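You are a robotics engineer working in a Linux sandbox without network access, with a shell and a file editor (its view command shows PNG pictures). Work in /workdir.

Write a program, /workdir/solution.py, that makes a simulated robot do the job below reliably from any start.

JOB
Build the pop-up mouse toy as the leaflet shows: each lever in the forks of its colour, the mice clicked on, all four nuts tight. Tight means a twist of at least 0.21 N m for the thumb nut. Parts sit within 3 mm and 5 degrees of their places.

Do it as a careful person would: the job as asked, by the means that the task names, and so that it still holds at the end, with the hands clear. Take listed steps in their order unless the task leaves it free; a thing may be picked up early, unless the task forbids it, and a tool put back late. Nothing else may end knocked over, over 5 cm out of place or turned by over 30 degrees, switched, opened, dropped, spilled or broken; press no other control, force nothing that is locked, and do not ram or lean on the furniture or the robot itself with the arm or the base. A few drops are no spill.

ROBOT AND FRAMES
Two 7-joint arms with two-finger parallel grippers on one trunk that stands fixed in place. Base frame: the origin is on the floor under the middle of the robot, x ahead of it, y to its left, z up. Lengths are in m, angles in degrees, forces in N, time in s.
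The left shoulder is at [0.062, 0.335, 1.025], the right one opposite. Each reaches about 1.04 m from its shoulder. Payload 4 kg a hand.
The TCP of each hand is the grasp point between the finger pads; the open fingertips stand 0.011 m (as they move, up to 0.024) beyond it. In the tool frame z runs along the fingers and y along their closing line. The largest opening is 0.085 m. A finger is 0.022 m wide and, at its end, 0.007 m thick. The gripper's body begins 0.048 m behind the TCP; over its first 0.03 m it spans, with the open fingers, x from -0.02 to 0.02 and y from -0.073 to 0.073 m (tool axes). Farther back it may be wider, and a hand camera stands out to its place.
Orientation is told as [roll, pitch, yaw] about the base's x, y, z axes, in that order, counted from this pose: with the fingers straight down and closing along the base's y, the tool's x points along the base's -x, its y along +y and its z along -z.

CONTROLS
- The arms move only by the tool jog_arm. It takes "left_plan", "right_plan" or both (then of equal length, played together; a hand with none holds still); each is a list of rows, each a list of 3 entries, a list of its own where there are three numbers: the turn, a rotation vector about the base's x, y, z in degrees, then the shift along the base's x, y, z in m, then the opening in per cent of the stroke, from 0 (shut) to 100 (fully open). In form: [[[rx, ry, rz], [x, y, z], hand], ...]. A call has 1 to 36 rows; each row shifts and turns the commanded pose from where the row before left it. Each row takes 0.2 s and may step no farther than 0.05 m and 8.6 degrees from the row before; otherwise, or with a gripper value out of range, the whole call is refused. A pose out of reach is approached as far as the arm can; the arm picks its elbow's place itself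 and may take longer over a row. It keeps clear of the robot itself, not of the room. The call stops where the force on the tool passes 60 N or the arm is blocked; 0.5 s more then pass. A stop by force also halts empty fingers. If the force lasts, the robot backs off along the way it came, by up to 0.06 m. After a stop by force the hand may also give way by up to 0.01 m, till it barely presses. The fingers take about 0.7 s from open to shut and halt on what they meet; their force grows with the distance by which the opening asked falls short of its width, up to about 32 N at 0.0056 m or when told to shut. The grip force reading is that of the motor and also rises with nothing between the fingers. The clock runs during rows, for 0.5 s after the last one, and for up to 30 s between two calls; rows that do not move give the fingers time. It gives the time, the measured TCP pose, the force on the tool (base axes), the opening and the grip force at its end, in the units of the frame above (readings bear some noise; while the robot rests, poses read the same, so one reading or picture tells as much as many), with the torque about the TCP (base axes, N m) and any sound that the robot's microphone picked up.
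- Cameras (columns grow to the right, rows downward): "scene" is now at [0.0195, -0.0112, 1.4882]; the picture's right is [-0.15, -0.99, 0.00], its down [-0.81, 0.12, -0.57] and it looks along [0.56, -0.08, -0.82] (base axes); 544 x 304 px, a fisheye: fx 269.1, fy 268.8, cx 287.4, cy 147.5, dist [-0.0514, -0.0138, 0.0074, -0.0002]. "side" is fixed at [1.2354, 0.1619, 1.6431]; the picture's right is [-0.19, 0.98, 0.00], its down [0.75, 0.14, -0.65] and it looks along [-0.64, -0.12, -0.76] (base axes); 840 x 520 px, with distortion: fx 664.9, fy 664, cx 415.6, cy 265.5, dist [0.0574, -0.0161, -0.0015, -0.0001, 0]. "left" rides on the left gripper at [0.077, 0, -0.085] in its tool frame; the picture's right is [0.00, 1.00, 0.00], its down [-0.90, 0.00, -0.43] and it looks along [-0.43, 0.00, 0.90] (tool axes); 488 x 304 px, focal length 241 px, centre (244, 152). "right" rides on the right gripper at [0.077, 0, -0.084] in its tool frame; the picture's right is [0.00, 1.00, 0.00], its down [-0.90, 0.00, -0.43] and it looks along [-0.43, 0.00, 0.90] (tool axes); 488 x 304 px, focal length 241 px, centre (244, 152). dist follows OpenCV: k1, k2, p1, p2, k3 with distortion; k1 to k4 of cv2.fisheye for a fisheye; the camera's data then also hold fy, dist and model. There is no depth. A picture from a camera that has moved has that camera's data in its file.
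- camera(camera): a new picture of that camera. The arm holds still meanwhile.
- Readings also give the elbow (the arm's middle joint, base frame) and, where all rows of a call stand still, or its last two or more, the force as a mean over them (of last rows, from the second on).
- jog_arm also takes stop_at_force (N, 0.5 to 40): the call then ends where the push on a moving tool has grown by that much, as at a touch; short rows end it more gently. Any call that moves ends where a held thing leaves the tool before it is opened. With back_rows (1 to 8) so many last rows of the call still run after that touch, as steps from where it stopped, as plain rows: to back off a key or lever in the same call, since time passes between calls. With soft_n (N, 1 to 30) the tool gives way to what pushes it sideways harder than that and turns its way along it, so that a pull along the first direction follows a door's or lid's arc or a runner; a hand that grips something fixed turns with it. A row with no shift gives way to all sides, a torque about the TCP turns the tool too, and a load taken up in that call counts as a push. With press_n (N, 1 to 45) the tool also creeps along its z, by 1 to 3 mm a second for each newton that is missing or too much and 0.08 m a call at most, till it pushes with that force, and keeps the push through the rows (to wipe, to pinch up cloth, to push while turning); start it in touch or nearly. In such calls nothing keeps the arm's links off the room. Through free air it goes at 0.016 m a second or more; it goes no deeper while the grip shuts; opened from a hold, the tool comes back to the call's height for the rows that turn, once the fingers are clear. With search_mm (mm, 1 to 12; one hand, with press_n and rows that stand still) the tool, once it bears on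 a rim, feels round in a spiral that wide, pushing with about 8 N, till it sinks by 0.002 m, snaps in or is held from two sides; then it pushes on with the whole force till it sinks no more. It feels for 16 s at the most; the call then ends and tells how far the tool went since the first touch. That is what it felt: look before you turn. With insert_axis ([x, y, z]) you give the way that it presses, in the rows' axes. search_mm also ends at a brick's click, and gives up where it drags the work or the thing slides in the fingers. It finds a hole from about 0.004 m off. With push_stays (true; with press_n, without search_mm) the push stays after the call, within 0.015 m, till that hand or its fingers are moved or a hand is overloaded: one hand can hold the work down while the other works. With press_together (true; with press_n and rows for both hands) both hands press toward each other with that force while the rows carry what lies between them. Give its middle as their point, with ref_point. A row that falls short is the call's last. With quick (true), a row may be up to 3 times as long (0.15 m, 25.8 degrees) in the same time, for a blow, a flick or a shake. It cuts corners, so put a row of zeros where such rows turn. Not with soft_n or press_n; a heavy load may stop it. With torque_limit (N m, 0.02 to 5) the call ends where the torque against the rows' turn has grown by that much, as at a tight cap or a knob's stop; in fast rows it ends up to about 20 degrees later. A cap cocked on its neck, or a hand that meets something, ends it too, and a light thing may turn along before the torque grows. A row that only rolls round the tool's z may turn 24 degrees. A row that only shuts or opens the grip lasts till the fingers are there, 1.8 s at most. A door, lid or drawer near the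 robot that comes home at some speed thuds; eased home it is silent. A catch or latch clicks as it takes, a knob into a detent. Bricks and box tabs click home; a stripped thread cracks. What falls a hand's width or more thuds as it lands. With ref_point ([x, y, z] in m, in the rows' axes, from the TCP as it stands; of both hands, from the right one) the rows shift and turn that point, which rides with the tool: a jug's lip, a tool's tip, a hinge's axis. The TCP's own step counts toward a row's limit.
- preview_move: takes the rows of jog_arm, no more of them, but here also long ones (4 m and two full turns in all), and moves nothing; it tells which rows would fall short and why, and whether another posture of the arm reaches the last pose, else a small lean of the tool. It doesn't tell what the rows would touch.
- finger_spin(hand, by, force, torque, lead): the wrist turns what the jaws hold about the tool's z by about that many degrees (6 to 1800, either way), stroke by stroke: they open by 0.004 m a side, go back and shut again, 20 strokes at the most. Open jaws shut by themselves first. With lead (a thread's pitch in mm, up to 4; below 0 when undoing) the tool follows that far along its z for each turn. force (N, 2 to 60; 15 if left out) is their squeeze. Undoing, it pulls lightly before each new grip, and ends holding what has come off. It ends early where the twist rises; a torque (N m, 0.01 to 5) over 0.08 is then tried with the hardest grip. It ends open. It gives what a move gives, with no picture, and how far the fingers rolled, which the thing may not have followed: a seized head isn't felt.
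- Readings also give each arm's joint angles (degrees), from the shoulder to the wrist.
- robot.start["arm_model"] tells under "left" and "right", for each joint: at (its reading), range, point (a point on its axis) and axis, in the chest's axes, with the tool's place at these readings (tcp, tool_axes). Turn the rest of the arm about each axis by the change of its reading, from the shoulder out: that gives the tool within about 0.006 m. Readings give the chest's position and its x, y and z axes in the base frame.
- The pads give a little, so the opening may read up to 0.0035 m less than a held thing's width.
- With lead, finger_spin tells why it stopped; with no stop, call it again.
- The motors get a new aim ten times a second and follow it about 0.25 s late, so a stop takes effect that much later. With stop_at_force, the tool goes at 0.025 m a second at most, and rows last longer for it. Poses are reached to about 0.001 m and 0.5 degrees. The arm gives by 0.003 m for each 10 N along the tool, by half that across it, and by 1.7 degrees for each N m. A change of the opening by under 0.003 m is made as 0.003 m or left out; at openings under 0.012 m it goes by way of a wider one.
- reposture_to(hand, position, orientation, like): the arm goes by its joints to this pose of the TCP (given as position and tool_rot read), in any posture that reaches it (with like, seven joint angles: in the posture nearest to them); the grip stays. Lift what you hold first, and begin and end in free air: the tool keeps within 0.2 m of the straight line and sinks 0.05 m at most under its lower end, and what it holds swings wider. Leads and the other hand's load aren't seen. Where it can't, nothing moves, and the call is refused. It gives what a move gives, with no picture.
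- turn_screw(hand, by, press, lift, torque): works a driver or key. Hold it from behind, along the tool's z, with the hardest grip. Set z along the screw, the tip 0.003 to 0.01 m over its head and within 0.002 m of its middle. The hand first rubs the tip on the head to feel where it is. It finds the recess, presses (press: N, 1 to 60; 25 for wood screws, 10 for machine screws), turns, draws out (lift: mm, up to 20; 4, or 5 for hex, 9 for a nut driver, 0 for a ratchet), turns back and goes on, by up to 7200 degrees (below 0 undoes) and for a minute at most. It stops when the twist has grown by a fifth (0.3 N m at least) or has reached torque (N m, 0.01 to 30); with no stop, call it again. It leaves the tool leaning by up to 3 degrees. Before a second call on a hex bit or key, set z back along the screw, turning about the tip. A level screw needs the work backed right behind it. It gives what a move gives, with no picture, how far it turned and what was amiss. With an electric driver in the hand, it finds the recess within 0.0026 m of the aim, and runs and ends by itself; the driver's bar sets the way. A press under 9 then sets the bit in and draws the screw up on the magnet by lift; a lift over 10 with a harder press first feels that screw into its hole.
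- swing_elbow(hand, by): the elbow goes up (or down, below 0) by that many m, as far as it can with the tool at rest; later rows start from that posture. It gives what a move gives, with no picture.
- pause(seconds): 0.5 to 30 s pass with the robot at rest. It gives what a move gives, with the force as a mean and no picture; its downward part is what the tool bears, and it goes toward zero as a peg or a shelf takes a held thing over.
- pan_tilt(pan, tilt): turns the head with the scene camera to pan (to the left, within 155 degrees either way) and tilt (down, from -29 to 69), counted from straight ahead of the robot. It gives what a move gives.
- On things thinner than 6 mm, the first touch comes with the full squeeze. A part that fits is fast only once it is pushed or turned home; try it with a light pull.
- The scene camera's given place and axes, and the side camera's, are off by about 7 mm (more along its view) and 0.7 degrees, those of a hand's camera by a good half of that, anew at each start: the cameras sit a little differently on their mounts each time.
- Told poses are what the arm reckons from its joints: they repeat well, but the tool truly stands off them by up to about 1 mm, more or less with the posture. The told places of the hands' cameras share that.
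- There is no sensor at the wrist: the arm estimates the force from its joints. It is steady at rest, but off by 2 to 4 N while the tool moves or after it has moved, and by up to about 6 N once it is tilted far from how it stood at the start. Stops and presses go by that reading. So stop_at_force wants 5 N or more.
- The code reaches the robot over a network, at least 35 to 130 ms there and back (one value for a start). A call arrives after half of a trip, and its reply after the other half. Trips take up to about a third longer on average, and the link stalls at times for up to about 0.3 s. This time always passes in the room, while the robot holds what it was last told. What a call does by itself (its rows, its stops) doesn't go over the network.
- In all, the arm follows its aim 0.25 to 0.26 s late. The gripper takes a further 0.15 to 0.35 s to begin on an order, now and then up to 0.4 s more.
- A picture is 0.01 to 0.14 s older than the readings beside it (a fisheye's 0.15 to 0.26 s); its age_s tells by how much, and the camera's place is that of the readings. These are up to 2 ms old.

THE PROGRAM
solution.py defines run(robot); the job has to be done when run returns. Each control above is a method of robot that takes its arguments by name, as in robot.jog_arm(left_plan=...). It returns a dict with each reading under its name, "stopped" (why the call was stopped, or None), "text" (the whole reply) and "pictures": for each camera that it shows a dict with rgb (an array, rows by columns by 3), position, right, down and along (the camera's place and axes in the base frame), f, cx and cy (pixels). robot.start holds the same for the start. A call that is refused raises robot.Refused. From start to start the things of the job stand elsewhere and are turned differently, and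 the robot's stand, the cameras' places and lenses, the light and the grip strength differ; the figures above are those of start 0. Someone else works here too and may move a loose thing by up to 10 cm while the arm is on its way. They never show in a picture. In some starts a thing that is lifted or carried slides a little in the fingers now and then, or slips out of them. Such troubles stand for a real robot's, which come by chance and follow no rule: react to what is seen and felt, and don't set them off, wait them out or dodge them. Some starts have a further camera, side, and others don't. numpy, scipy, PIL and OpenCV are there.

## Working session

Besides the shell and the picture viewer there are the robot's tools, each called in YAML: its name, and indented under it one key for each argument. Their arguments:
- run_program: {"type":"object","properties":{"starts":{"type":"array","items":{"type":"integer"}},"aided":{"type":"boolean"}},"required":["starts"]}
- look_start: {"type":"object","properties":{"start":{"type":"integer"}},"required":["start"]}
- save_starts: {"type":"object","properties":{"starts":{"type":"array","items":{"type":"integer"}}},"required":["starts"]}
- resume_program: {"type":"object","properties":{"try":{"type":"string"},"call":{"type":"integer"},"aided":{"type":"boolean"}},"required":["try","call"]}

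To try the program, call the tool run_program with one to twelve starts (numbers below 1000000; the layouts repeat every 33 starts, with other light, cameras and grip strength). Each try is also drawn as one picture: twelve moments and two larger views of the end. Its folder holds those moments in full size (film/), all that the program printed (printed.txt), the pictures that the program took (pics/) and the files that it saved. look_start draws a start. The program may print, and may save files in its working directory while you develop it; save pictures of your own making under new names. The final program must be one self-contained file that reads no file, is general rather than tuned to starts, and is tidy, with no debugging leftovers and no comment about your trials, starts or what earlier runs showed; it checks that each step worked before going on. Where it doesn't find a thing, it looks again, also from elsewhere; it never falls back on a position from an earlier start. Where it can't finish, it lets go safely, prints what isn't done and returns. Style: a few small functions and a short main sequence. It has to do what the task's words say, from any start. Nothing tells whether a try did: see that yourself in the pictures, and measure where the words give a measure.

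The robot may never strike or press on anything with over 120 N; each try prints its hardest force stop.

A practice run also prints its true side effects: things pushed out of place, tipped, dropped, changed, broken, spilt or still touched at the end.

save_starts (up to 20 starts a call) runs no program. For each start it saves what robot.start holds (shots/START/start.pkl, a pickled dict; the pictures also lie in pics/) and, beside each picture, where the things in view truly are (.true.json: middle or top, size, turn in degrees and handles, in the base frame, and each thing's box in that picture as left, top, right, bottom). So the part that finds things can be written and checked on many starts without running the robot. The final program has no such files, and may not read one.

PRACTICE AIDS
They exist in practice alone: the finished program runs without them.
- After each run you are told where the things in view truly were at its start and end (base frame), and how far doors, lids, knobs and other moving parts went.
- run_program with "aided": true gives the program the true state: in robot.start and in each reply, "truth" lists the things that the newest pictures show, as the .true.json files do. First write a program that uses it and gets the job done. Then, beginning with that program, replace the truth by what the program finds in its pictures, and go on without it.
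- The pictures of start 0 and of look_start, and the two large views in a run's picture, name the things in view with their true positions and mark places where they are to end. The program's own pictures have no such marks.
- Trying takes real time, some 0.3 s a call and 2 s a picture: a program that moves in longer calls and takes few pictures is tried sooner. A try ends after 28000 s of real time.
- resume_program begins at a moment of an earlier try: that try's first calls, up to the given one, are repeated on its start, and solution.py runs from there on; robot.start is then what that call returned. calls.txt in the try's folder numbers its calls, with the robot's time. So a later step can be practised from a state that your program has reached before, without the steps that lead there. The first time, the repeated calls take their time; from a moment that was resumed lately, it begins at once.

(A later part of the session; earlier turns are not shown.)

run_program:
  starts: [100,107,110,119,122,123,125,128,129,131,104,101]

```text
start 100: the program ran to its end; ended at 58 s after 40 calls; force stops 0; side effects: none; picture: runs/008_start100/film.png
truly, at the start (base frame, m): toy base middle [0.759, 0.074, 0.795], turned -99.0 degrees; red paddle lever middle [0.754, 0.333, 0.78], turned -90.0 degrees; green paddle lever middle [0.738, 0.522, 0.773], turned 118.0 degrees; blue paddle lever middle [0.754, 0.269, 0.78], turned -90.0 degrees; white paddle lever middle [0.754, 0.397, 0.78], turned -90.0 degrees; wooden spacer middle [0.546, -0.065, 0.759], turned 23.0 degrees; wooden spacer middle [0.69, -0.213, 0.783], turned -90.0 degrees; wooden spacer middle [0.69, -0.277, 0.783], turned -90.0 degrees; wooden spacer middle [0.542, -0.189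, 0.778], turned 16.0 degrees; cheese board middle [0.785, -0.245, 0.775], turned -90.0 degrees; mouse head middle [0.617, 0.475, 0.765], turned -146.0 degrees; mouse head middle [0.62, 0.397, 0.768], turned -90.0 degrees; mouse head middle [0.546, 0.321, 0.76], turned -120.0 degrees; mouse head middle [0.587, 0.196, 0.761], turned 106.0 degrees; thumb nut middle [0.565, 0.047, 0.757], turned -77.0 degrees; thumb nut middle [0.615, -0.027, 0.757], turned -178.0 degrees
truly, at the end (base frame, m): toy base middle [0.759, 0.074, 0.795], turned -99.0 degrees; red paddle lever middle [0.754, 0.333, 0.78], turned -90.0 degrees; green paddle lever middle [0.738, 0.522, 0.773], turned 118.0 degrees; blue paddle lever middle [0.754, 0.269, 0.78], turned -90.0 degrees; white paddle lever middle [0.754, 0.397, 0.78], turned -90.0 degrees; wooden spacer middle [0.546, -0.065, 0.759], turned 23.0 degrees; wooden spacer middle [0.69, -0.213, 0.783], turned -90.0 degrees; wooden spacer middle [0.69, -0.277, 0.783], turned -90.0 degrees; wooden spacer middle [0.542, -0.189, 0.778], turned 16.0 degrees; cheese board middle [0.785, -0.245, 0.775], turned -90.0 degrees; mouse head middle [0.617, 0.475, 0.765], turned -146.0 degrees; mouse head middle [0.62, 0.397, 0.768], turned -90.0 degrees; mouse head middle [0.546, 0.321, 0.76], turned -120.0 degrees; mouse head middle [0.587, 0.196, 0.761], turned 106.0 degrees; thumb nut middle [0.565, 0.047, 0.757], turned -77.0 degrees; thumb nut middle [0.615, -0.027, 0.757], turned -178.0 degrees

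start 107: the program ran to its end; ended at 59 s after 40 calls; force stops 0; side effects: none; picture: runs/008_start107/film.png
truly, at the start (base frame, m): toy base middle [0.744, 0.109, 0.795], turned -91.0 degrees; red paddle lever middle [0.754, 0.383, 0.78], turned -90.0 degrees; green paddle lever middle [0.756, 0.595, 0.773], turned 10.0 degrees; blue paddle lever middle [0.754, 0.319, 0.78], turned -90.0 degrees; white paddle lever middle [0.754, 0.447, 0.78], turned -90.0 degrees; wooden spacer middle [0.897, 0.068, 0.778], turned -143.0 degrees; wooden spacer middle [0.69, -0.163, 0.783], turned -90.0 degrees; wooden spacer middle [0.69, -0.227, 0.783], turned -90.0 degrees; wooden spacer middle [0.605, -0.13, 0.783], turned 103.0 degrees; cheese board middle [0.785, -0.195, 0.775], turned -90.0 degrees; mouse head middle [0.575, 0.173, 0.76], turned 132.0 degrees; mouse head middle [0.62, 0.447, 0.768], turned -90.0 degrees; mouse head middle [0.528, 0.449, 0.76], turned 143.0 degrees; mouse head middle [0.676, 0.588, 0.761], turned -124.0 degrees; thumb nut middle [0.603, 0.074, 0.757], turned -13.0 degrees; thumb nut middle [0.569, -0.34, 0.76], turned 116.0 degrees
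truly, at the end (base frame, m): toy base middle [0.744, 0.109, 0.795], turned -91.0 degrees; red paddle lever middle [0.754, 0.383, 0.78], turned -90.0 degrees; green paddle lever middle [0.756, 0.595, 0.773], turned 10.0 degrees; blue paddle lever middle [0.754, 0.319, 0.78], turned -90.0 degrees; white paddle lever middle [0.754, 0.447, 0.78], turned -90.0 degrees; wooden spacer middle [0.897, 0.068, 0.778], turned -143.0 degrees; wooden spacer middle [0.69, -0.163, 0.783], turned -90.0 degrees; wooden spacer middle [0.69, -0.227, 0.783], turned -90.0 degrees; wooden spacer middle [0.605, -0.13, 0.783], turned 103.0 degrees; cheese board middle [0.785, -0.195, 0.775], turned -90.0 degrees; mouse head middle [0.575, 0.173, 0.76], turned 132.0 degrees; mouse head middle [0.62, 0.447, 0.768], turned -90.0 degrees; mouse head middle [0.528, 0.449, 0.76], turned 143.0 degrees; mouse head middle [0.676, 0.588, 0.761], turned -124.0 degrees; thumb nut middle [0.603, 0.074, 0.757], turned -13.0 degrees; thumb nut middle [0.569, -0.34, 0.76], turned 116.0 degrees

start 110: the program ran to its end; ended at 55 s after 40 calls; force stops 0; side effects: none; picture: runs/008_start110/film.png
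truly, at the start (base frame, m): toy base middle [0.64, -0.049, 0.795], turned -109.0 degrees; red paddle lever middle [0.654, 0.233, 0.78], turned -90.0 degrees; green paddle lever middle [0.708, 0.43, 0.774], turned 140.0 degrees; blue paddle lever middle [0.56, 0.151, 0.774], turned 80.0 degrees; white paddle lever middle [0.654, 0.297, 0.78], turned -90.0 degrees; wooden spacer middle [0.432, -0.377, 0.778], turned 60.0 degrees; wooden spacer middle [0.59, -0.313, 0.783], turned -90.0 degrees; wooden spacer middle [0.59, -0.377, 0.783], turned -90.0 degrees; wooden spacer middle [0.526, -0.324, 0.783], turned -21.0 degrees; cheese board middle [0.685, -0.345, 0.775], turned -90.0 degrees; mouse head middle [0.431, 0.194, 0.76], turned -155.0 degrees; mouse head middle [0.52, 0.297, 0.768], turned -90.0 degrees; mouse head middle [0.459, 0.087, 0.761], turned 40.0 degrees; mouse head middle [0.465, 0.01, 0.761], turned 50.0 degrees; thumb nut middle [0.547, -0.229, 0.762], turned 163.0 degrees; thumb nut middle [0.544, -0.492, 0.76], turned 59.0 degrees
truly, at the end (base frame, m): toy base middle [0.64, -0.049, 0.795], turned -109.0 degrees; red paddle lever middle [0.654, 0.233, 0.78], turned -90.0 degrees; green paddle lever middle [0.708, 0.43, 0.774], turned 140.0 degrees; blue paddle lever middle [0.56, 0.151, 0.774], turned 80.0 degrees; white paddle lever middle [0.654, 0.297, 0.78], turned -90.0 degrees; wooden spacer middle [0.432, -0.377, 0.778], turned 60.0 degrees; wooden spacer middle [0.59, -0.313, 0.783], turned -90.0 degrees; wooden spacer middle [0.59, -0.377, 0.783], turned -90.0 degrees; wooden spacer middle [0.526, -0.324, 0.783], turned -21.0 degrees; cheese board middle [0.685, -0.345, 0.775], turned -90.0 degrees; mouse head middle [0.431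, 0.194, 0.76], turned -155.0 degrees; mouse head middle [0.52, 0.297, 0.768], turned -90.0 degrees; mouse head middle [0.459, 0.087, 0.761], turned 40.0 degrees; mouse head middle [0.465, 0.01, 0.761], turned 50.0 degrees; thumb nut middle [0.547, -0.229, 0.762], turned 163.0 degrees; thumb nut middle [0.544, -0.492, 0.76], turned 59.0 degrees

start 119: the program ran to its end; ended at 57 s after 40 calls; force stops 0; side effects: none; picture: runs/008_start119/film.png
truly, at the start (base frame, m): toy base middle [0.7, 0.01, 0.795], turned -90.0 degrees; red paddle lever middle [0.704, 0.283, 0.78], turned -90.0 degrees; green paddle lever middle [0.662, 0.453, 0.778], turned -132.0 degrees; blue paddle lever middle [0.704, 0.219, 0.78], turned -90.0 degrees; white paddle lever middle [0.704, 0.347, 0.78], turned -90.0 degrees; wooden spacer middle [0.534, -0.351, 0.783], turned -69.0 degrees; wooden spacer middle [0.64, -0.263, 0.783], turned -90.0 degrees; wooden spacer middle [0.64, -0.327, 0.783], turned -90.0 degrees; wooden spacer middle [0.799, -0.111, 0.778], turned 55.0 degrees; cheese board middle [0.735, -0.295, 0.775], turned -90.0 degrees; mouse head middle [0.597, 0.236, 0.765], turned -48.0 degrees; mouse head middle [0.57, 0.347, 0.768], turned -90.0 degrees; mouse head middle [0.531, 0.316, 0.765], turned -141.0 degrees; mouse head middle [0.823, 0.059, 0.761], turned 133.0 degrees; thumb nut middle [0.506, -0.053, 0.757], turned -23.0 degrees; thumb nut middle [0.504, -0.426, 0.76], turned 85.0 degrees
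truly, at the end (base frame, m): toy base middle [0.7, 0.01, 0.795], turned -90.0 degrees; red paddle lever middle [0.704, 0.283, 0.78], turned -90.0 degrees; green paddle lever middle [0.662, 0.453, 0.778], turned -132.0 degrees; blue paddle lever middle [0.704, 0.219, 0.78], turned -90.0 degrees; white paddle lever middle [0.704, 0.347, 0.78], turned -90.0 degrees; wooden spacer middle [0.534, -0.351, 0.783], turned -69.0 degrees; wooden spacer middle [0.64, -0.263, 0.783], turned -90.0 degrees; wooden spacer middle [0.64, -0.327, 0.783], turned -90.0 degrees; wooden spacer middle [0.799, -0.111, 0.778], turned 55.0 degrees; cheese board middle [0.735, -0.295, 0.775], turned -90.0 degrees; mouse head middle [0.597, 0.236, 0.765], turned -48.0 degrees; mouse head middle [0.57, 0.347, 0.768], turned -90.0 degrees; mouse head middle [0.531, 0.316, 0.765], turned -141.0 degrees; mouse head middle [0.823, 0.059, 0.761], turned 133.0 degrees; thumb nut middle [0.506, -0.053, 0.757], turned -23.0 degrees; thumb nut middle [0.504, -0.426, 0.76], turned 85.0 degrees

start 122: the program ran to its end; ended at 54 s after 40 calls; force stops 0; side effects: none; picture: runs/008_start122/film.png
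truly, at the start (base frame, m): toy base middle [0.704, -0.019, 0.795], turned -87.0 degrees; red paddle lever middle [0.704, 0.233, 0.78], turned -90.0 degrees; green paddle lever middle [0.652, 0.432, 0.774], turned -148.0 degrees; blue paddle lever middle [0.704, 0.169, 0.78], turned -90.0 degrees; white paddle lever middle [0.704, 0.297, 0.78], turned -90.0 degrees; wooden spacer middle [0.82, -0.179, 0.778], turned 37.0 degrees; wooden spacer middle [0.64, -0.313, 0.783], turned -90.0 degrees; wooden spacer middle [0.64, -0.377, 0.783], turned -90.0 degrees; wooden spacer middle [0.503, -0.297, 0.778], turned -177.0 degrees; cheese board middle [0.735, -0.345, 0.775], turned -90.0 degrees; mouse head middle [0.49, 0.381, 0.76], turned 55.0 degrees; mouse head middle [0.57, 0.297, 0.768], turned -90.0 degrees; mouse head middle [0.562, -0.062, 0.76], turned 26.0 degrees; mouse head middle [0.501, 0.098, 0.761], turned -68.0 degrees; thumb nut middle [0.59, -0.146, 0.757], turned 22.0 degrees; thumb nut middle [0.928, -0.269, 0.757], turned 75.0 degrees
truly, at the end (base frame, m): toy base middle [0.704, -0.019, 0.795], turned -87.0 degrees; red paddle lever middle [0.704, 0.233, 0.78], turned -90.0 degrees; green paddle lever middle [0.652, 0.432, 0.774], turned -148.0 degrees; blue paddle lever middle [0.704, 0.169, 0.78], turned -90.0 degrees; white paddle lever middle [0.704, 0.297, 0.78], turned -90.0 degrees; wooden spacer middle [0.82, -0.179, 0.778], turned 37.0 degrees; wooden spacer middle [0.64, -0.313, 0.783], turned -90.0 degrees; wooden spacer middle [0.64, -0.377, 0.783], turned -90.0 degrees; wooden spacer middle [0.503, -0.297, 0.778], turned -177.0 degrees; cheese board middle [0.735, -0.345, 0.775], turned -90.0 degrees; mouse head middle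 [0.49, 0.381, 0.76], turned 55.0 degrees; mouse head middle [0.57, 0.297, 0.768], turned -90.0 degrees; mouse head middle [0.562, -0.062, 0.76], turned 26.0 degrees; mouse head middle [0.501, 0.098, 0.761], turned -68.0 degrees; thumb nut middle [0.59, -0.146, 0.757], turned 22.0 degrees; thumb nut middle [0.928, -0.269, 0.757], turned 75.0 degrees

start 123: the program ran to its end; ended at 56 s after 40 calls; force stops 0; side effects: none; picture: runs/008_start123/film.png
truly, at the start (base frame, m): toy base middle [0.671, 0.05, 0.795], turned -94.0 degrees; red paddle lever middle [0.704, 0.333, 0.78], turned -90.0 degrees; green paddle lever middle [0.64, 0.533, 0.774], turned -5.0 degrees; blue paddle lever middle [0.615, 0.233, 0.778], turned 111.0 degrees; white paddle lever middle [0.704, 0.397, 0.78], turned -90.0 degrees; wooden spacer middle [0.51, -0.005, 0.778], turned -83.0 degrees; wooden spacer middle [0.634, -0.219, 0.783], turned -89.0 degrees; wooden spacer middle [0.636, -0.283, 0.783], turned -89.0 degrees; wooden spacer middle [0.546, -0.139, 0.783], turned 42.0 degrees; cheese board middle [0.73, -0.249, 0.775], turned -89.0 degrees; mouse head middle [0.567, 0.552, 0.76], turned -123.0 degrees; mouse head middle [0.57, 0.397, 0.768], turned -90.0 degrees; mouse head middle [0.816, 0.3, 0.76], turned 49.0 degrees; mouse head middle [0.49, 0.277, 0.761], turned -127.0 degrees; thumb nut middle [0.51, -0.072, 0.757], turned -144.0 degrees; thumb nut middle [0.493, -0.243, 0.757], turned 59.0 degrees
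truly, at the end (base frame, m): toy base middle [0.671, 0.05, 0.795], turned -94.0 degrees; red paddle lever middle [0.704, 0.333, 0.78], turned -90.0 degrees; green paddle lever middle [0.64, 0.533, 0.774], turned -5.0 degrees; blue paddle lever middle [0.615, 0.233, 0.778], turned 111.0 degrees; white paddle lever middle [0.704, 0.397, 0.78], turned -90.0 degrees; wooden spacer middle [0.51, -0.005, 0.778], turned -83.0 degrees; wooden spacer middle [0.634, -0.219, 0.783], turned -89.0 degrees; wooden spacer middle [0.636, -0.283, 0.783], turned -89.0 degrees; wooden spacer middle [0.546, -0.139, 0.783], turned 42.0 degrees; cheese board middle [0.73, -0.249, 0.775], turned -89.0 degrees; mouse head middle [0.567, 0.552, 0.76], turned -123.0 degrees; mouse head middle [0.57, 0.397, 0.768], turned -90.0 degrees; mouse head middle [0.816, 0.3, 0.76], turned 49.0 degrees; mouse head middle [0.49, 0.277, 0.761], turned -127.0 degrees; thumb nut middle [0.51, -0.072, 0.757], turned -144.0 degrees; thumb nut middle [0.493, -0.243, 0.757], turned 59.0 degrees

start 125: the program ran to its end; ended at 58 s after 40 calls; force stops 0; side effects: none; picture: runs/008_start125/film.png
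truly, at the start (base frame, m): toy base middle [0.655, -0.033, 0.795], turned -86.0 degrees; red paddle lever middle [0.654, 0.233, 0.78], turned -90.0 degrees; green paddle lever middle [0.449, 0.209, 0.768], turned 180.0 degrees; blue paddle lever middle [0.625, 0.141, 0.779], turned 99.0 degrees; white paddle lever middle [0.654, 0.297, 0.78], turned -90.0 degrees; wooden spacer middle [0.785, -0.134, 0.778], turned -22.0 degrees; wooden spacer middle [0.59, -0.313, 0.783], turned -90.0 degrees; wooden spacer middle [0.59, -0.377, 0.783], turned -90.0 degrees; wooden spacer middle [0.554, -0.463, 0.783], turned -165.0 degrees; cheese board middle [0.685, -0.345, 0.775], turned -90.0 degrees; mouse head middle [0.59, 0.449, 0.76], turned 85.0 degrees; mouse head middle [0.52, 0.297, 0.768], turned -90.0 degrees; mouse head middle [0.452, 0.437, 0.761], turned -12.0 degrees; mouse head middle [0.465, 0.06, 0.761], turned 103.0 degrees; thumb nut middle [0.471, -0.108, 0.757], turned 151.0 degrees; thumb nut middle [0.481, -0.247, 0.763], turned 18.0 degrees
truly, at the end (base frame, m): toy base middle [0.655, -0.033, 0.795], turned -86.0 degrees; red paddle lever middle [0.654, 0.233, 0.78], turned -90.0 degrees; green paddle lever middle [0.449, 0.209, 0.768], turned 180.0 degrees; blue paddle lever middle [0.625, 0.141, 0.779], turned 99.0 degrees; white paddle lever middle [0.654, 0.297, 0.78], turned -90.0 degrees; wooden spacer middle [0.785, -0.134, 0.778], turned -22.0 degrees; wooden spacer middle [0.59, -0.313, 0.783], turned -90.0 degrees; wooden spacer middle [0.59, -0.377, 0.783], turned -90.0 degrees; wooden spacer middle [0.554, -0.463, 0.783], turned -165.0 degrees; cheese board middle [0.685, -0.345, 0.775], turned -90.0 degrees; mouse head middle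 [0.59, 0.449, 0.76], turned 85.0 degrees; mouse head middle [0.52, 0.297, 0.768], turned -90.0 degrees; mouse head middle [0.452, 0.437, 0.761], turned -12.0 degrees; mouse head middle [0.465, 0.06, 0.761], turned 103.0 degrees; thumb nut middle [0.471, -0.108, 0.757], turned 151.0 degrees; thumb nut middle [0.481, -0.247, 0.763], turned 18.0 degrees

start 128: the program ran to its end; ended at 55 s after 40 calls; force stops 0; side effects: none; picture: runs/008_start128/film.png
truly, at the start (base frame, m): toy base middle [0.65, -0.04, 0.795], turned -90.0 degrees; red paddle lever middle [0.654, 0.233, 0.78], turned -90.0 degrees; green paddle lever middle [0.649, 0.43, 0.766], turned 91.0 degrees; blue paddle lever middle [0.565, 0.112, 0.768], turned 99.0 degrees; white paddle lever middle [0.654, 0.297, 0.78], turned -90.0 degrees; wooden spacer middle [0.79, -0.293, 0.778], turned 119.0 degrees; wooden spacer middle [0.59, -0.313, 0.783], turned -90.0 degrees; wooden spacer middle [0.59, -0.377, 0.783], turned -90.0 degrees; wooden spacer middle [0.49, -0.393, 0.783], turned -119.0 degrees; cheese board middle [0.685, -0.345, 0.775], turned -90.0 degrees; mouse head middle [0.667, 0.101, 0.76], turned -76.0 degrees; mouse head middle [0.52, 0.297, 0.768], turned -90.0 degrees; mouse head middle [0.663, 0.365, 0.765], turned 21.0 degrees; mouse head middle [0.491, 0.188, 0.765], turned -140.0 degrees; thumb nut middle [0.532, -0.056, 0.757], turned 119.0 degrees; thumb nut middle [0.474, -0.176, 0.757], turned 130.0 degrees
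truly, at the end (base frame, m): toy base middle [0.65, -0.04, 0.795], turned -90.0 degrees; red paddle lever middle [0.654, 0.233, 0.78], turned -90.0 degrees; green paddle lever middle [0.649, 0.43, 0.766], turned 91.0 degrees; blue paddle lever middle [0.565, 0.112, 0.768], turned 99.0 degrees; white paddle lever middle [0.654, 0.297, 0.78], turned -90.0 degrees; wooden spacer middle [0.79, -0.293, 0.778], turned 119.0 degrees; wooden spacer middle [0.59, -0.313, 0.783], turned -90.0 degrees; wooden spacer middle [0.59, -0.377, 0.783], turned -90.0 degrees; wooden spacer middle [0.49, -0.393, 0.783], turned -119.0 degrees; cheese board middle [0.685, -0.345, 0.775], turned -90.0 degrees; mouse head middle [0.667, 0.101, 0.76], turned -76.0 degrees; mouse head middle [0.52, 0.297, 0.768], turned -90.0 degrees; mouse head middle [0.663, 0.365, 0.765], turned 21.0 degrees; mouse head middle [0.491, 0.188, 0.765], turned -140.0 degrees; thumb nut middle [0.532, -0.056, 0.757], turned 119.0 degrees; thumb nut middle [0.474, -0.176, 0.757], turned 130.0 degrees

start 129: the program ran to its end; ended at 55 s after 40 calls; force stops 0; side effects: none; picture: runs/008_start129/film.png
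truly, at the start (base frame, m): toy base middle [0.75, -0.04, 0.795], turned -90.0 degrees; red paddle lever middle [0.754, 0.233, 0.78], turned -90.0 degrees; green paddle lever middle [0.771, 0.415, 0.767], turned -89.0 degrees; blue paddle lever middle [0.754, 0.169, 0.78], turned -90.0 degrees; white paddle lever middle [0.754, 0.297, 0.78], turned -90.0 degrees; wooden spacer middle [0.685, -0.224, 0.783], turned -55.0 degrees; wooden spacer middle [0.678, -0.313, 0.783], turned -87.0 degrees; wooden spacer middle [0.682, -0.377, 0.783], turned -87.0 degrees; wooden spacer middle [0.61, -0.27, 0.783], turned -63.0 degrees; cheese board middle [0.775, -0.34, 0.775], turned -87.0 degrees; mouse head middle [0.582, 0.372, 0.766], turned 61.0 degrees; mouse head middle [0.62, 0.297, 0.768], turned -90.0 degrees; mouse head middle [0.534, 0.301, 0.76], turned 108.0 degrees; mouse head middle [0.555, 0.202, 0.764], turned -140.0 degrees; thumb nut middle [0.59, -0.08, 0.757], turned 104.0 degrees; thumb nut middle [0.552, -0.49, 0.76], turned -44.0 degrees
truly, at the end (base frame, m): toy base middle [0.75, -0.04, 0.795], turned -90.0 degrees; red paddle lever middle [0.754, 0.233, 0.78], turned -90.0 degrees; green paddle lever middle [0.771, 0.415, 0.767], turned -89.0 degrees; blue paddle lever middle [0.754, 0.169, 0.78], turned -90.0 degrees; white paddle lever middle [0.754, 0.297, 0.78], turned -90.0 degrees; wooden spacer middle [0.685, -0.224, 0.783], turned -55.0 degrees; wooden spacer middle [0.678, -0.313, 0.783], turned -87.0 degrees; wooden spacer middle [0.682, -0.377, 0.783], turned -87.0 degrees; wooden spacer middle [0.61, -0.27, 0.783], turned -63.0 degrees; cheese board middle [0.775, -0.34, 0.775], turned -87.0 degrees; mouse head middle [0.582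, 0.372, 0.766], turned 61.0 degrees; mouse head middle [0.62, 0.297, 0.768], turned -90.0 degrees; mouse head middle [0.534, 0.301, 0.76], turned 108.0 degrees; mouse head middle [0.555, 0.202, 0.764], turned -140.0 degrees; thumb nut middle [0.59, -0.08, 0.757], turned 104.0 degrees; thumb nut middle [0.552, -0.49, 0.76], turned -44.0 degrees

start 131: the program ran to its end; ended at 55 s after 40 calls; force stops 0; side effects: none; picture: runs/008_start131/film.png
truly, at the start (base frame, m): toy base middle [0.729, 0.072, 0.795], turned -104.0 degrees; red paddle lever middle [0.754, 0.333, 0.78], turned -90.0 degrees; green paddle lever middle [0.795, 0.512, 0.776], turned 24.0 degrees; blue paddle lever middle [0.754, 0.269, 0.78], turned -90.0 degrees; white paddle lever middle [0.754, 0.397, 0.78], turned -90.0 degrees; wooden spacer middle [0.879, 0.004, 0.778], turned 167.0 degrees; wooden spacer middle [0.693, -0.214, 0.783], turned -90.0 degrees; wooden spacer middle [0.694, -0.278, 0.783], turned -90.0 degrees; wooden spacer middle [0.688, -0.166, 0.783], turned 66.0 degrees; cheese board middle [0.789, -0.246, 0.775], turned -90.0 degrees; mouse head middle [0.584, 0.546, 0.76], turned -36.0 degrees; mouse head middle [0.62, 0.397, 0.768], turned -90.0 degrees; mouse head middle [0.572, 0.156, 0.76], turned -170.0 degrees; mouse head middle [0.567, 0.051, 0.761], turned -121.0 degrees; thumb nut middle [0.598, -0.286, 0.762], turned -41.0 degrees; thumb nut middle [0.558, -0.195, 0.76], turned 138.0 degrees
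truly, at the end (base frame, m): toy base middle [0.729, 0.072, 0.795], turned -104.0 degrees; red paddle lever middle [0.754, 0.333, 0.78], turned -90.0 degrees; green paddle lever middle [0.795, 0.512, 0.776], turned 24.0 degrees; blue paddle lever middle [0.754, 0.269, 0.78], turned -90.0 degrees; white paddle lever middle [0.754, 0.397, 0.78], turned -90.0 degrees; wooden spacer middle [0.879, 0.004, 0.778], turned 167.0 degrees; wooden spacer middle [0.693, -0.214, 0.783], turned -90.0 degrees; wooden spacer middle [0.694, -0.278, 0.783], turned -90.0 degrees; wooden spacer middle [0.688, -0.166, 0.783], turned 66.0 degrees; cheese board middle [0.789, -0.246, 0.775], turned -90.0 degrees; mouse head middle [0.584, 0.546, 0.76], turned -36.0 degrees; mouse head middle [0.62, 0.397, 0.768], turned -90.0 degrees; mouse head middle [0.572, 0.156, 0.76], turned -170.0 degrees; mouse head middle [0.567, 0.051, 0.761], turned -121.0 degrees; thumb nut middle [0.598, -0.286, 0.762], turned -41.0 degrees; thumb nut middle [0.558, -0.195, 0.76], turned 138.0 degrees

start 104: the program ran to its end; ended at 56 s after 40 calls; force stops 0; side effects: none; picture: runs/008_start104/film.png
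truly, at the start (base frame, m): toy base middle [0.631, -0.044, 0.795], turned -90.0 degrees; red paddle lever middle [0.654, 0.233, 0.78], turned -90.0 degrees; green paddle lever middle [0.577, 0.42, 0.775], turned -9.0 degrees; blue paddle lever middle [0.654, 0.169, 0.78], turned -90.0 degrees; white paddle lever middle [0.654, 0.297, 0.78], turned -90.0 degrees; wooden spacer middle [0.766, -0.16, 0.778], turned 124.0 degrees; wooden spacer middle [0.59, -0.313, 0.783], turned -90.0 degrees; wooden spacer middle [0.59, -0.377, 0.783], turned -90.0 degrees; wooden spacer middle [0.586, -0.532, 0.778], turned 136.0 degrees; cheese board middle [0.685, -0.345, 0.775], turned -90.0 degrees; mouse head middle [0.767, 0.454, 0.76], turned -158.0 degrees; mouse head middle [0.52, 0.297, 0.768], turned -90.0 degrees; mouse head middle [0.436, 0.316, 0.76], turned -144.0 degrees; mouse head middle [0.773, 0.084, 0.761], turned 68.0 degrees; thumb nut middle [0.548, -0.311, 0.762], turned 61.0 degrees; thumb nut middle [0.764, -0.086, 0.757], turned 170.0 degrees
truly, at the end (base frame, m): toy base middle [0.631, -0.044, 0.795], turned -90.0 degrees; red paddle lever middle [0.654, 0.233, 0.78], turned -90.0 degrees; green paddle lever middle [0.577, 0.42, 0.775], turned -9.0 degrees; blue paddle lever middle [0.654, 0.169, 0.78], turned -90.0 degrees; white paddle lever middle [0.654, 0.297, 0.78], turned -90.0 degrees; wooden spacer middle [0.766, -0.16, 0.778], turned 124.0 degrees; wooden spacer middle [0.59, -0.313, 0.783], turned -90.0 degrees; wooden spacer middle [0.59, -0.377, 0.783], turned -90.0 degrees; wooden spacer middle [0.586, -0.532, 0.778], turned 136.0 degrees; cheese board middle [0.685, -0.345, 0.775], turned -90.0 degrees; mouse head middle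 [0.767, 0.454, 0.76], turned -158.0 degrees; mouse head middle [0.52, 0.297, 0.768], turned -90.0 degrees; mouse head middle [0.436, 0.316, 0.76], turned -144.0 degrees; mouse head middle [0.773, 0.084, 0.761], turned 68.0 degrees; thumb nut middle [0.548, -0.311, 0.762], turned 61.0 degrees; thumb nut middle [0.764, -0.086, 0.757], turned 170.0 degrees

start 101: the program ran to its end; ended at 55 s after 40 calls; force stops 0; side effects: none; picture: runs/008_start101/film.png
truly, at the start (base frame, m): toy base middle [0.57, 0.102, 0.795], turned -93.0 degrees; red paddle lever middle [0.604, 0.383, 0.78], turned -90.0 degrees; green paddle lever middle [0.531, 0.522, 0.777], turned 76.0 degrees; blue paddle lever middle [0.604, 0.319, 0.78], turned -90.0 degrees; white paddle lever middle [0.604, 0.447, 0.78], turned -90.0 degrees; wooden spacer middle [0.474, -0.288, 0.783], turned 46.0 degrees; wooden spacer middle [0.54, -0.163, 0.783], turned -90.0 degrees; wooden spacer middle [0.54, -0.227, 0.783], turned -90.0 degrees; wooden spacer middle [0.551, -0.123, 0.783], turned 66.0 degrees; cheese board middle [0.635, -0.195, 0.775], turned -90.0 degrees; mouse head middle [0.63, 0.615, 0.76], turned 92.0 degrees; mouse head middle [0.47, 0.447, 0.768], turned -90.0 degrees; mouse head middle [0.418, 0.17, 0.76], turned -142.0 degrees; mouse head middle [0.386, 0.487, 0.761], turned 21.0 degrees; thumb nut middle [0.741, -0.069, 0.757], turned -65.0 degrees; thumb nut middle [0.429, -0.208, 0.763], turned 52.0 degrees
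truly, at the end (base frame, m): toy base middle [0.57, 0.102, 0.795], turned -93.0 degrees; red paddle lever middle [0.604, 0.383, 0.78], turned -90.0 degrees; green paddle lever middle [0.531, 0.522, 0.777], turned 76.0 degrees; blue paddle lever middle [0.604, 0.319, 0.78], turned -90.0 degrees; white paddle lever middle [0.604, 0.447, 0.78], turned -90.0 degrees; wooden spacer middle [0.474, -0.288, 0.783], turned 46.0 degrees; wooden spacer middle [0.54, -0.163, 0.783], turned -90.0 degrees; wooden spacer middle [0.54, -0.227, 0.783], turned -90.0 degrees; wooden spacer middle [0.551, -0.123, 0.783], turned 66.0 degrees; cheese board middle [0.635, -0.195, 0.775], turned -90.0 degrees; mouse head middle [0.63, 0.615, 0.76], turned 92.0 degrees; mouse head middle [0.47, 0.447, 0.768], turned -90.0 degrees; mouse head middle [0.418, 0.17, 0.76], turned -142.0 degrees; mouse head middle [0.386, 0.487, 0.761], turned 21.0 degrees; thumb nut middle [0.741, -0.069, 0.757], turned -65.0 degrees; thumb nut middle [0.429, -0.208, 0.763], turned 52.0 degrees
```

```bash
ls /workdir/runs
```

```text
002_start1
004_start0
005_start2
006_start30
007_start99
008_start100
008_start101
008_start104
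008_start107
008_start110
008_start119
008_start122
008_start123
008_start125
008_start128
008_start129
008_start131
```

```bash
cd /workdir && ls && cat src/a_geom.py && cat dev/surv.py
```

```text
dev
pics
runs
shots
solution.py
src
start0
from dataclasses import dataclass, field
from itertools import product

import cv2
import numpy as np
from scipy.spatial import ConvexHull, cKDTree
from scipy.spatial.transform import Rotation

# ---------------------------------------------------------------- geometry
MM = 0.001
UP = np.array([0.0, 0.0, 1.0])
norm = np.linalg.norm


def pose(at=(0, 0, 0), **turns):
    """A 4x4 pose; the turns x=, y=, z= (degrees) follow each other about its own axes."""
    T = np.eye(4)
    T[:3, 3] = at
    for axis, degrees in turns.items():
        T[:3, :3] = T[:3, :3] @ Rotation.from_euler(axis, degrees, degrees=True).as_matrix()
    return T


def mm(*values):
    return np.array(values, float) * MM


def inv(T):
    return np.linalg.inv(T)


def moved(T, points):
    return np.asarray(points) @ T[:3, :3].T + T[:3, 3]


def shifted(T, by):
    return pose(by) @ T


def unit(v):
    return v / (norm(v, axis=-1, keepdims=True) + 1e-12)


def heading(v):
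    return np.degrees(np.arctan2(v[1], v[0]))


def wrap(degrees):
    return (degrees + 180) % 360 - 180


def angle(a, b):
    return np.degrees(np.arccos(np.clip(unit(a) @ unit(b), -1, 1)))


def turn_between(A, B):
    return Rotation.from_matrix(B[:3, :3] @ A[:3, :3].T).as_rotvec(degrees=True)


def box(xs, ys, zs):
    return np.array(list(product(xs, ys, zs)), float) * MM


def lathe(profile, at=(0, 0, 0), sides=24, **turns):
    """The points of a turned solid; the profile holds (radius, height) in mm."""
    a = np.arange(sides) * 2 * np.pi / sides
    rings = [np.c_[r * np.cos(a), r * np.sin(a), np.full(sides, z)] for r, z in profile]
    return moved(pose(mm(*at), **turns), np.vstack(rings) * MM)


def spot(radius, at, **turns):
    """A painted disc or the mouth of a hole, lying in a face."""
    return lathe([(radius, -0.3), (radius, 0.06)], at, 16, **turns)


def ball(radius, at):
    return lathe([(radius * np.cos(a), radius * np.sin(a)) for a in (-1.2, -0.6, 0, 0.6, 1.2)], at, 10)


class Shape:
    """Convex solids, each with a colour; knows which of its edges a camera sees."""

    def __init__(self, *solids, pitch=1.5 * MM):
        self.solids = solids
        self.hulls = [ConvexHull(points) for _, points in solids]
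        planes = [np.unique(h.equations.round(7), axis=0) for h in self.hulls]
        self.planes = np.vstack(planes)
        self.first = np.cumsum([0] + [len(p) for p in planes[:-1]])
        rows = [(k, *row) for k, h in enumerate(self.hulls) for row in self.edge_points(h, pitch)]
        solid, ends, point, along, n1, n2 = map(np.array, zip(*rows))
        bend = (n1 * n2).sum(1, keepdims=True)
        bare = np.ones(len(point), bool)
        for a, b in ((n1, n2), (n2, n1)):
            bare &= self.distance(point + 3e-5 * (a - unit(b - bend * a))) > 0
        self.solid, self.ends, self.point, self.along, self.n1, self.n2 = (
            a[bare] for a in (solid, ends, point, along, n1, n2))
        self.sharp = bend[bare, 0] < 0.75

    @staticmethod
    def edge_points(hull, pitch):
        for i, k in product(range(len(hull.simplices)), range(3)):
            j = hull.neighbors[i, k]
            n1, n2 = hull.equations[i, :3], hull.equations[j, :3]
            if j > i and n1 @ n2 < 0.9999:
                ia, ib = np.delete(hull.simplices[i], k)
                a, b = hull.points[ia], hull.points[ib]
                count = int(np.ceil(norm(b - a) / pitch - 0.3))
                for t in (np.arange(count) + 0.5) / max(count, 1):
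                    yield (ia,ib,t), a + t * (b - a), unit(b - a), n1, n2

    def distance(self, points):
        """Roughly how far the points lie outside."""
        d = points @ self.planes[:, :3].T + self.planes[:, 3]
        return np.maximum.reduceat(d, self.first, axis=1).min(1)

    def hides(self, eye, points, margin=0.3 * MM):
        """Whether the shape lies between the eye and each point."""
        ray = points - eye
        length = norm(ray, axis=1, keepdims=True)
        rate = ((ray / length) @ self.planes[:, :3].T + 1e-9).astype(np.float32)
        t = -(self.planes[:, :3] @ eye + self.planes[:, 3]).astype(np.float32) / rate
        enter = np.maximum.reduceat(np.where(rate < 0, t, 0), self.first, axis=1)
        leave = np.minimum.reduceat(np.where(rate > 0, t, 9), self.first, axis=1)
        return (np.minimum(leave, length - margin) - enter > 0.1 * MM).any(1)

    def edges(self, eye):
        """The indices of the edge points seen from the eye."""
        sight = unit(eye - self.point)
        f1, f2 = (sight * self.n1).sum(1), (sight * self.n2).sum(1)
        seen = np.flatnonzero(((f1 > 0) != (f2 > 0)) | (self.sharp & (f1 > 0)))
        return seen[~self.hides(eye, self.point[seen])]
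import pickle
def hand(at, yaw, lean=0):
    return pose(at, z=yaw, y=180 + lean)
class Arm:
    def __init__(self, robot, side):
        self.robot, self.side, self.sign = robot, side, 1 if side=='left' else -1
        self.shoulder = np.array([0.061, 0.332*self.sign, 1.025])
        self.reading = robot.start; self.aim = self.tool; self.opening=100
    @property
    def tool(self):
        roll, pitch, yaw = self.reading[self.side + '_tool_rot']
        return pose(self.reading[self.side + '_position'], z=yaw, y=pitch, x=roll) @ pose(y=180)
    def split(self, T):
        axis = np.cross(-UP, T[:3, 2])
        swing = unit(axis) * angle(-UP, T[:3, 2])
        upright = Rotation.from_rotvec(-swing, degrees=True).apply(T[:3, 0])
        bearing = heading(T[:3, 3] - self.shoulder)
        return np.r_[T[:3, 3], swing, bearing + wrap(heading(upright) - bearing)]
    @staticmethod
    def join(v):
        T = pose(v[:3], z=v[6] + 180, y=180)
        T[:3, :3] = Rotation.from_rotvec(v[3:6], degrees=True).as_matrix() @ T[:3, :3]
        return T
    def move(self, *targets, step=0.048, rest=0, **options):
        rows=[]; at=self.aim.copy()
        for T in targets:
            a,b=self.split(at),self.split(T); d=b-a
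            n=int(np.ceil(max(norm(d[:3])/step, np.hypot(norm(d[3:6]),d[6])/7.8,1e-3)))
            for k in range(1,n+1):
                G=self.join(a+d*k/n); turn=turn_between(at,G).round(1); shift=(G[:3,3]-at[:3,3]).round(4)
                at[:3,:3]=Rotation.from_rotvec(turn,degrees=True).as_matrix()@at[:3,:3]; at[:3,3]+=shift
                rows.append([turn.tolist(),shift.tolist(),self.opening])
        rows+=[[[0,0,0],[0,0,0],self.opening]]*rest
        for i in range(0,len(rows),36):
            self.reading=self.robot.jog_arm(**{self.side+'_plan':rows[i:i+36]},**options)
        self.aim=at
        LOG.append(f"{self.side} {self.reading['t']} {((self.tool-at)[:3,3]*1000).round(1)} {turn_between(at,self.tool).round(1)} {self.reading[self.side+'_joint angles']}")
        if norm((self.tool-at)[:3,3])>.004: self.aim=self.tool; LOG.append(self.reading['text'][:200])
    def pic(self,tag=''):
        r=self.robot.camera(camera=self.side); c=dict(r['pictures'][self.side]); c['arm']=self.side; c['tag']=tag
        c['tp'],c['tR']=self.tool[:3,3],self.tool[:3,:3]; c['gap']=self.reading[self.side+'_finger_gap']; c['truth']=r.get('truth')
        SHOTS.append(c)
SHOTS=[]; LOG=[]
def run(robot):
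    L,R=Arm(robot,'left'),Arm(robot,'right')
    for A in(L,R):
        A.reading=robot.reposture_to(hand=A.side,position=[0.45,0.48*A.sign,1.0],orientation=[0,0,180],like=[0,20,0,90,0,70,0]); A.aim=A.tool
    for A in(L,R):
        for x,y in[(.42,.5),(.42,.3),(.42,.1),(.58,.1),(.58,.3),(.58,.5),(.74,.5),(.74,.3),(.74,.1)]:
            A.move(hand([x,y*A.sign,.97],180,25),rest=1); A.pic('survey')
        A.move(hand([0.45,0.48*A.sign,1.0],180))
    if HAND:
        L.move(hand([.5,.15,.93],180)); R.move(hand([.5,-.03,.96],90,-60),rest=1); R.pic('hand')
        L.move(hand([.5,.15,.93],270),rest=1); R.pic('hand')
        L.opening=30; L.move(hand([.5,.15,.93],270),rest=4); R.pic('hand')
        r=robot.preview_move(left_plan=[[[0,0,0],[.1,0,0],30],[[0,0,0],[.5,0,0],30]]); print(r)
        r=robot.preview_move(left_plan=[[[0,0,0],[.1,0,0],30]]); print(r)
        print('\n'.join(LOG))
    pickle.dump((SHOTS,{k:v for k,v in robot.start.items()}),open('shots.pkl','wb'))
```

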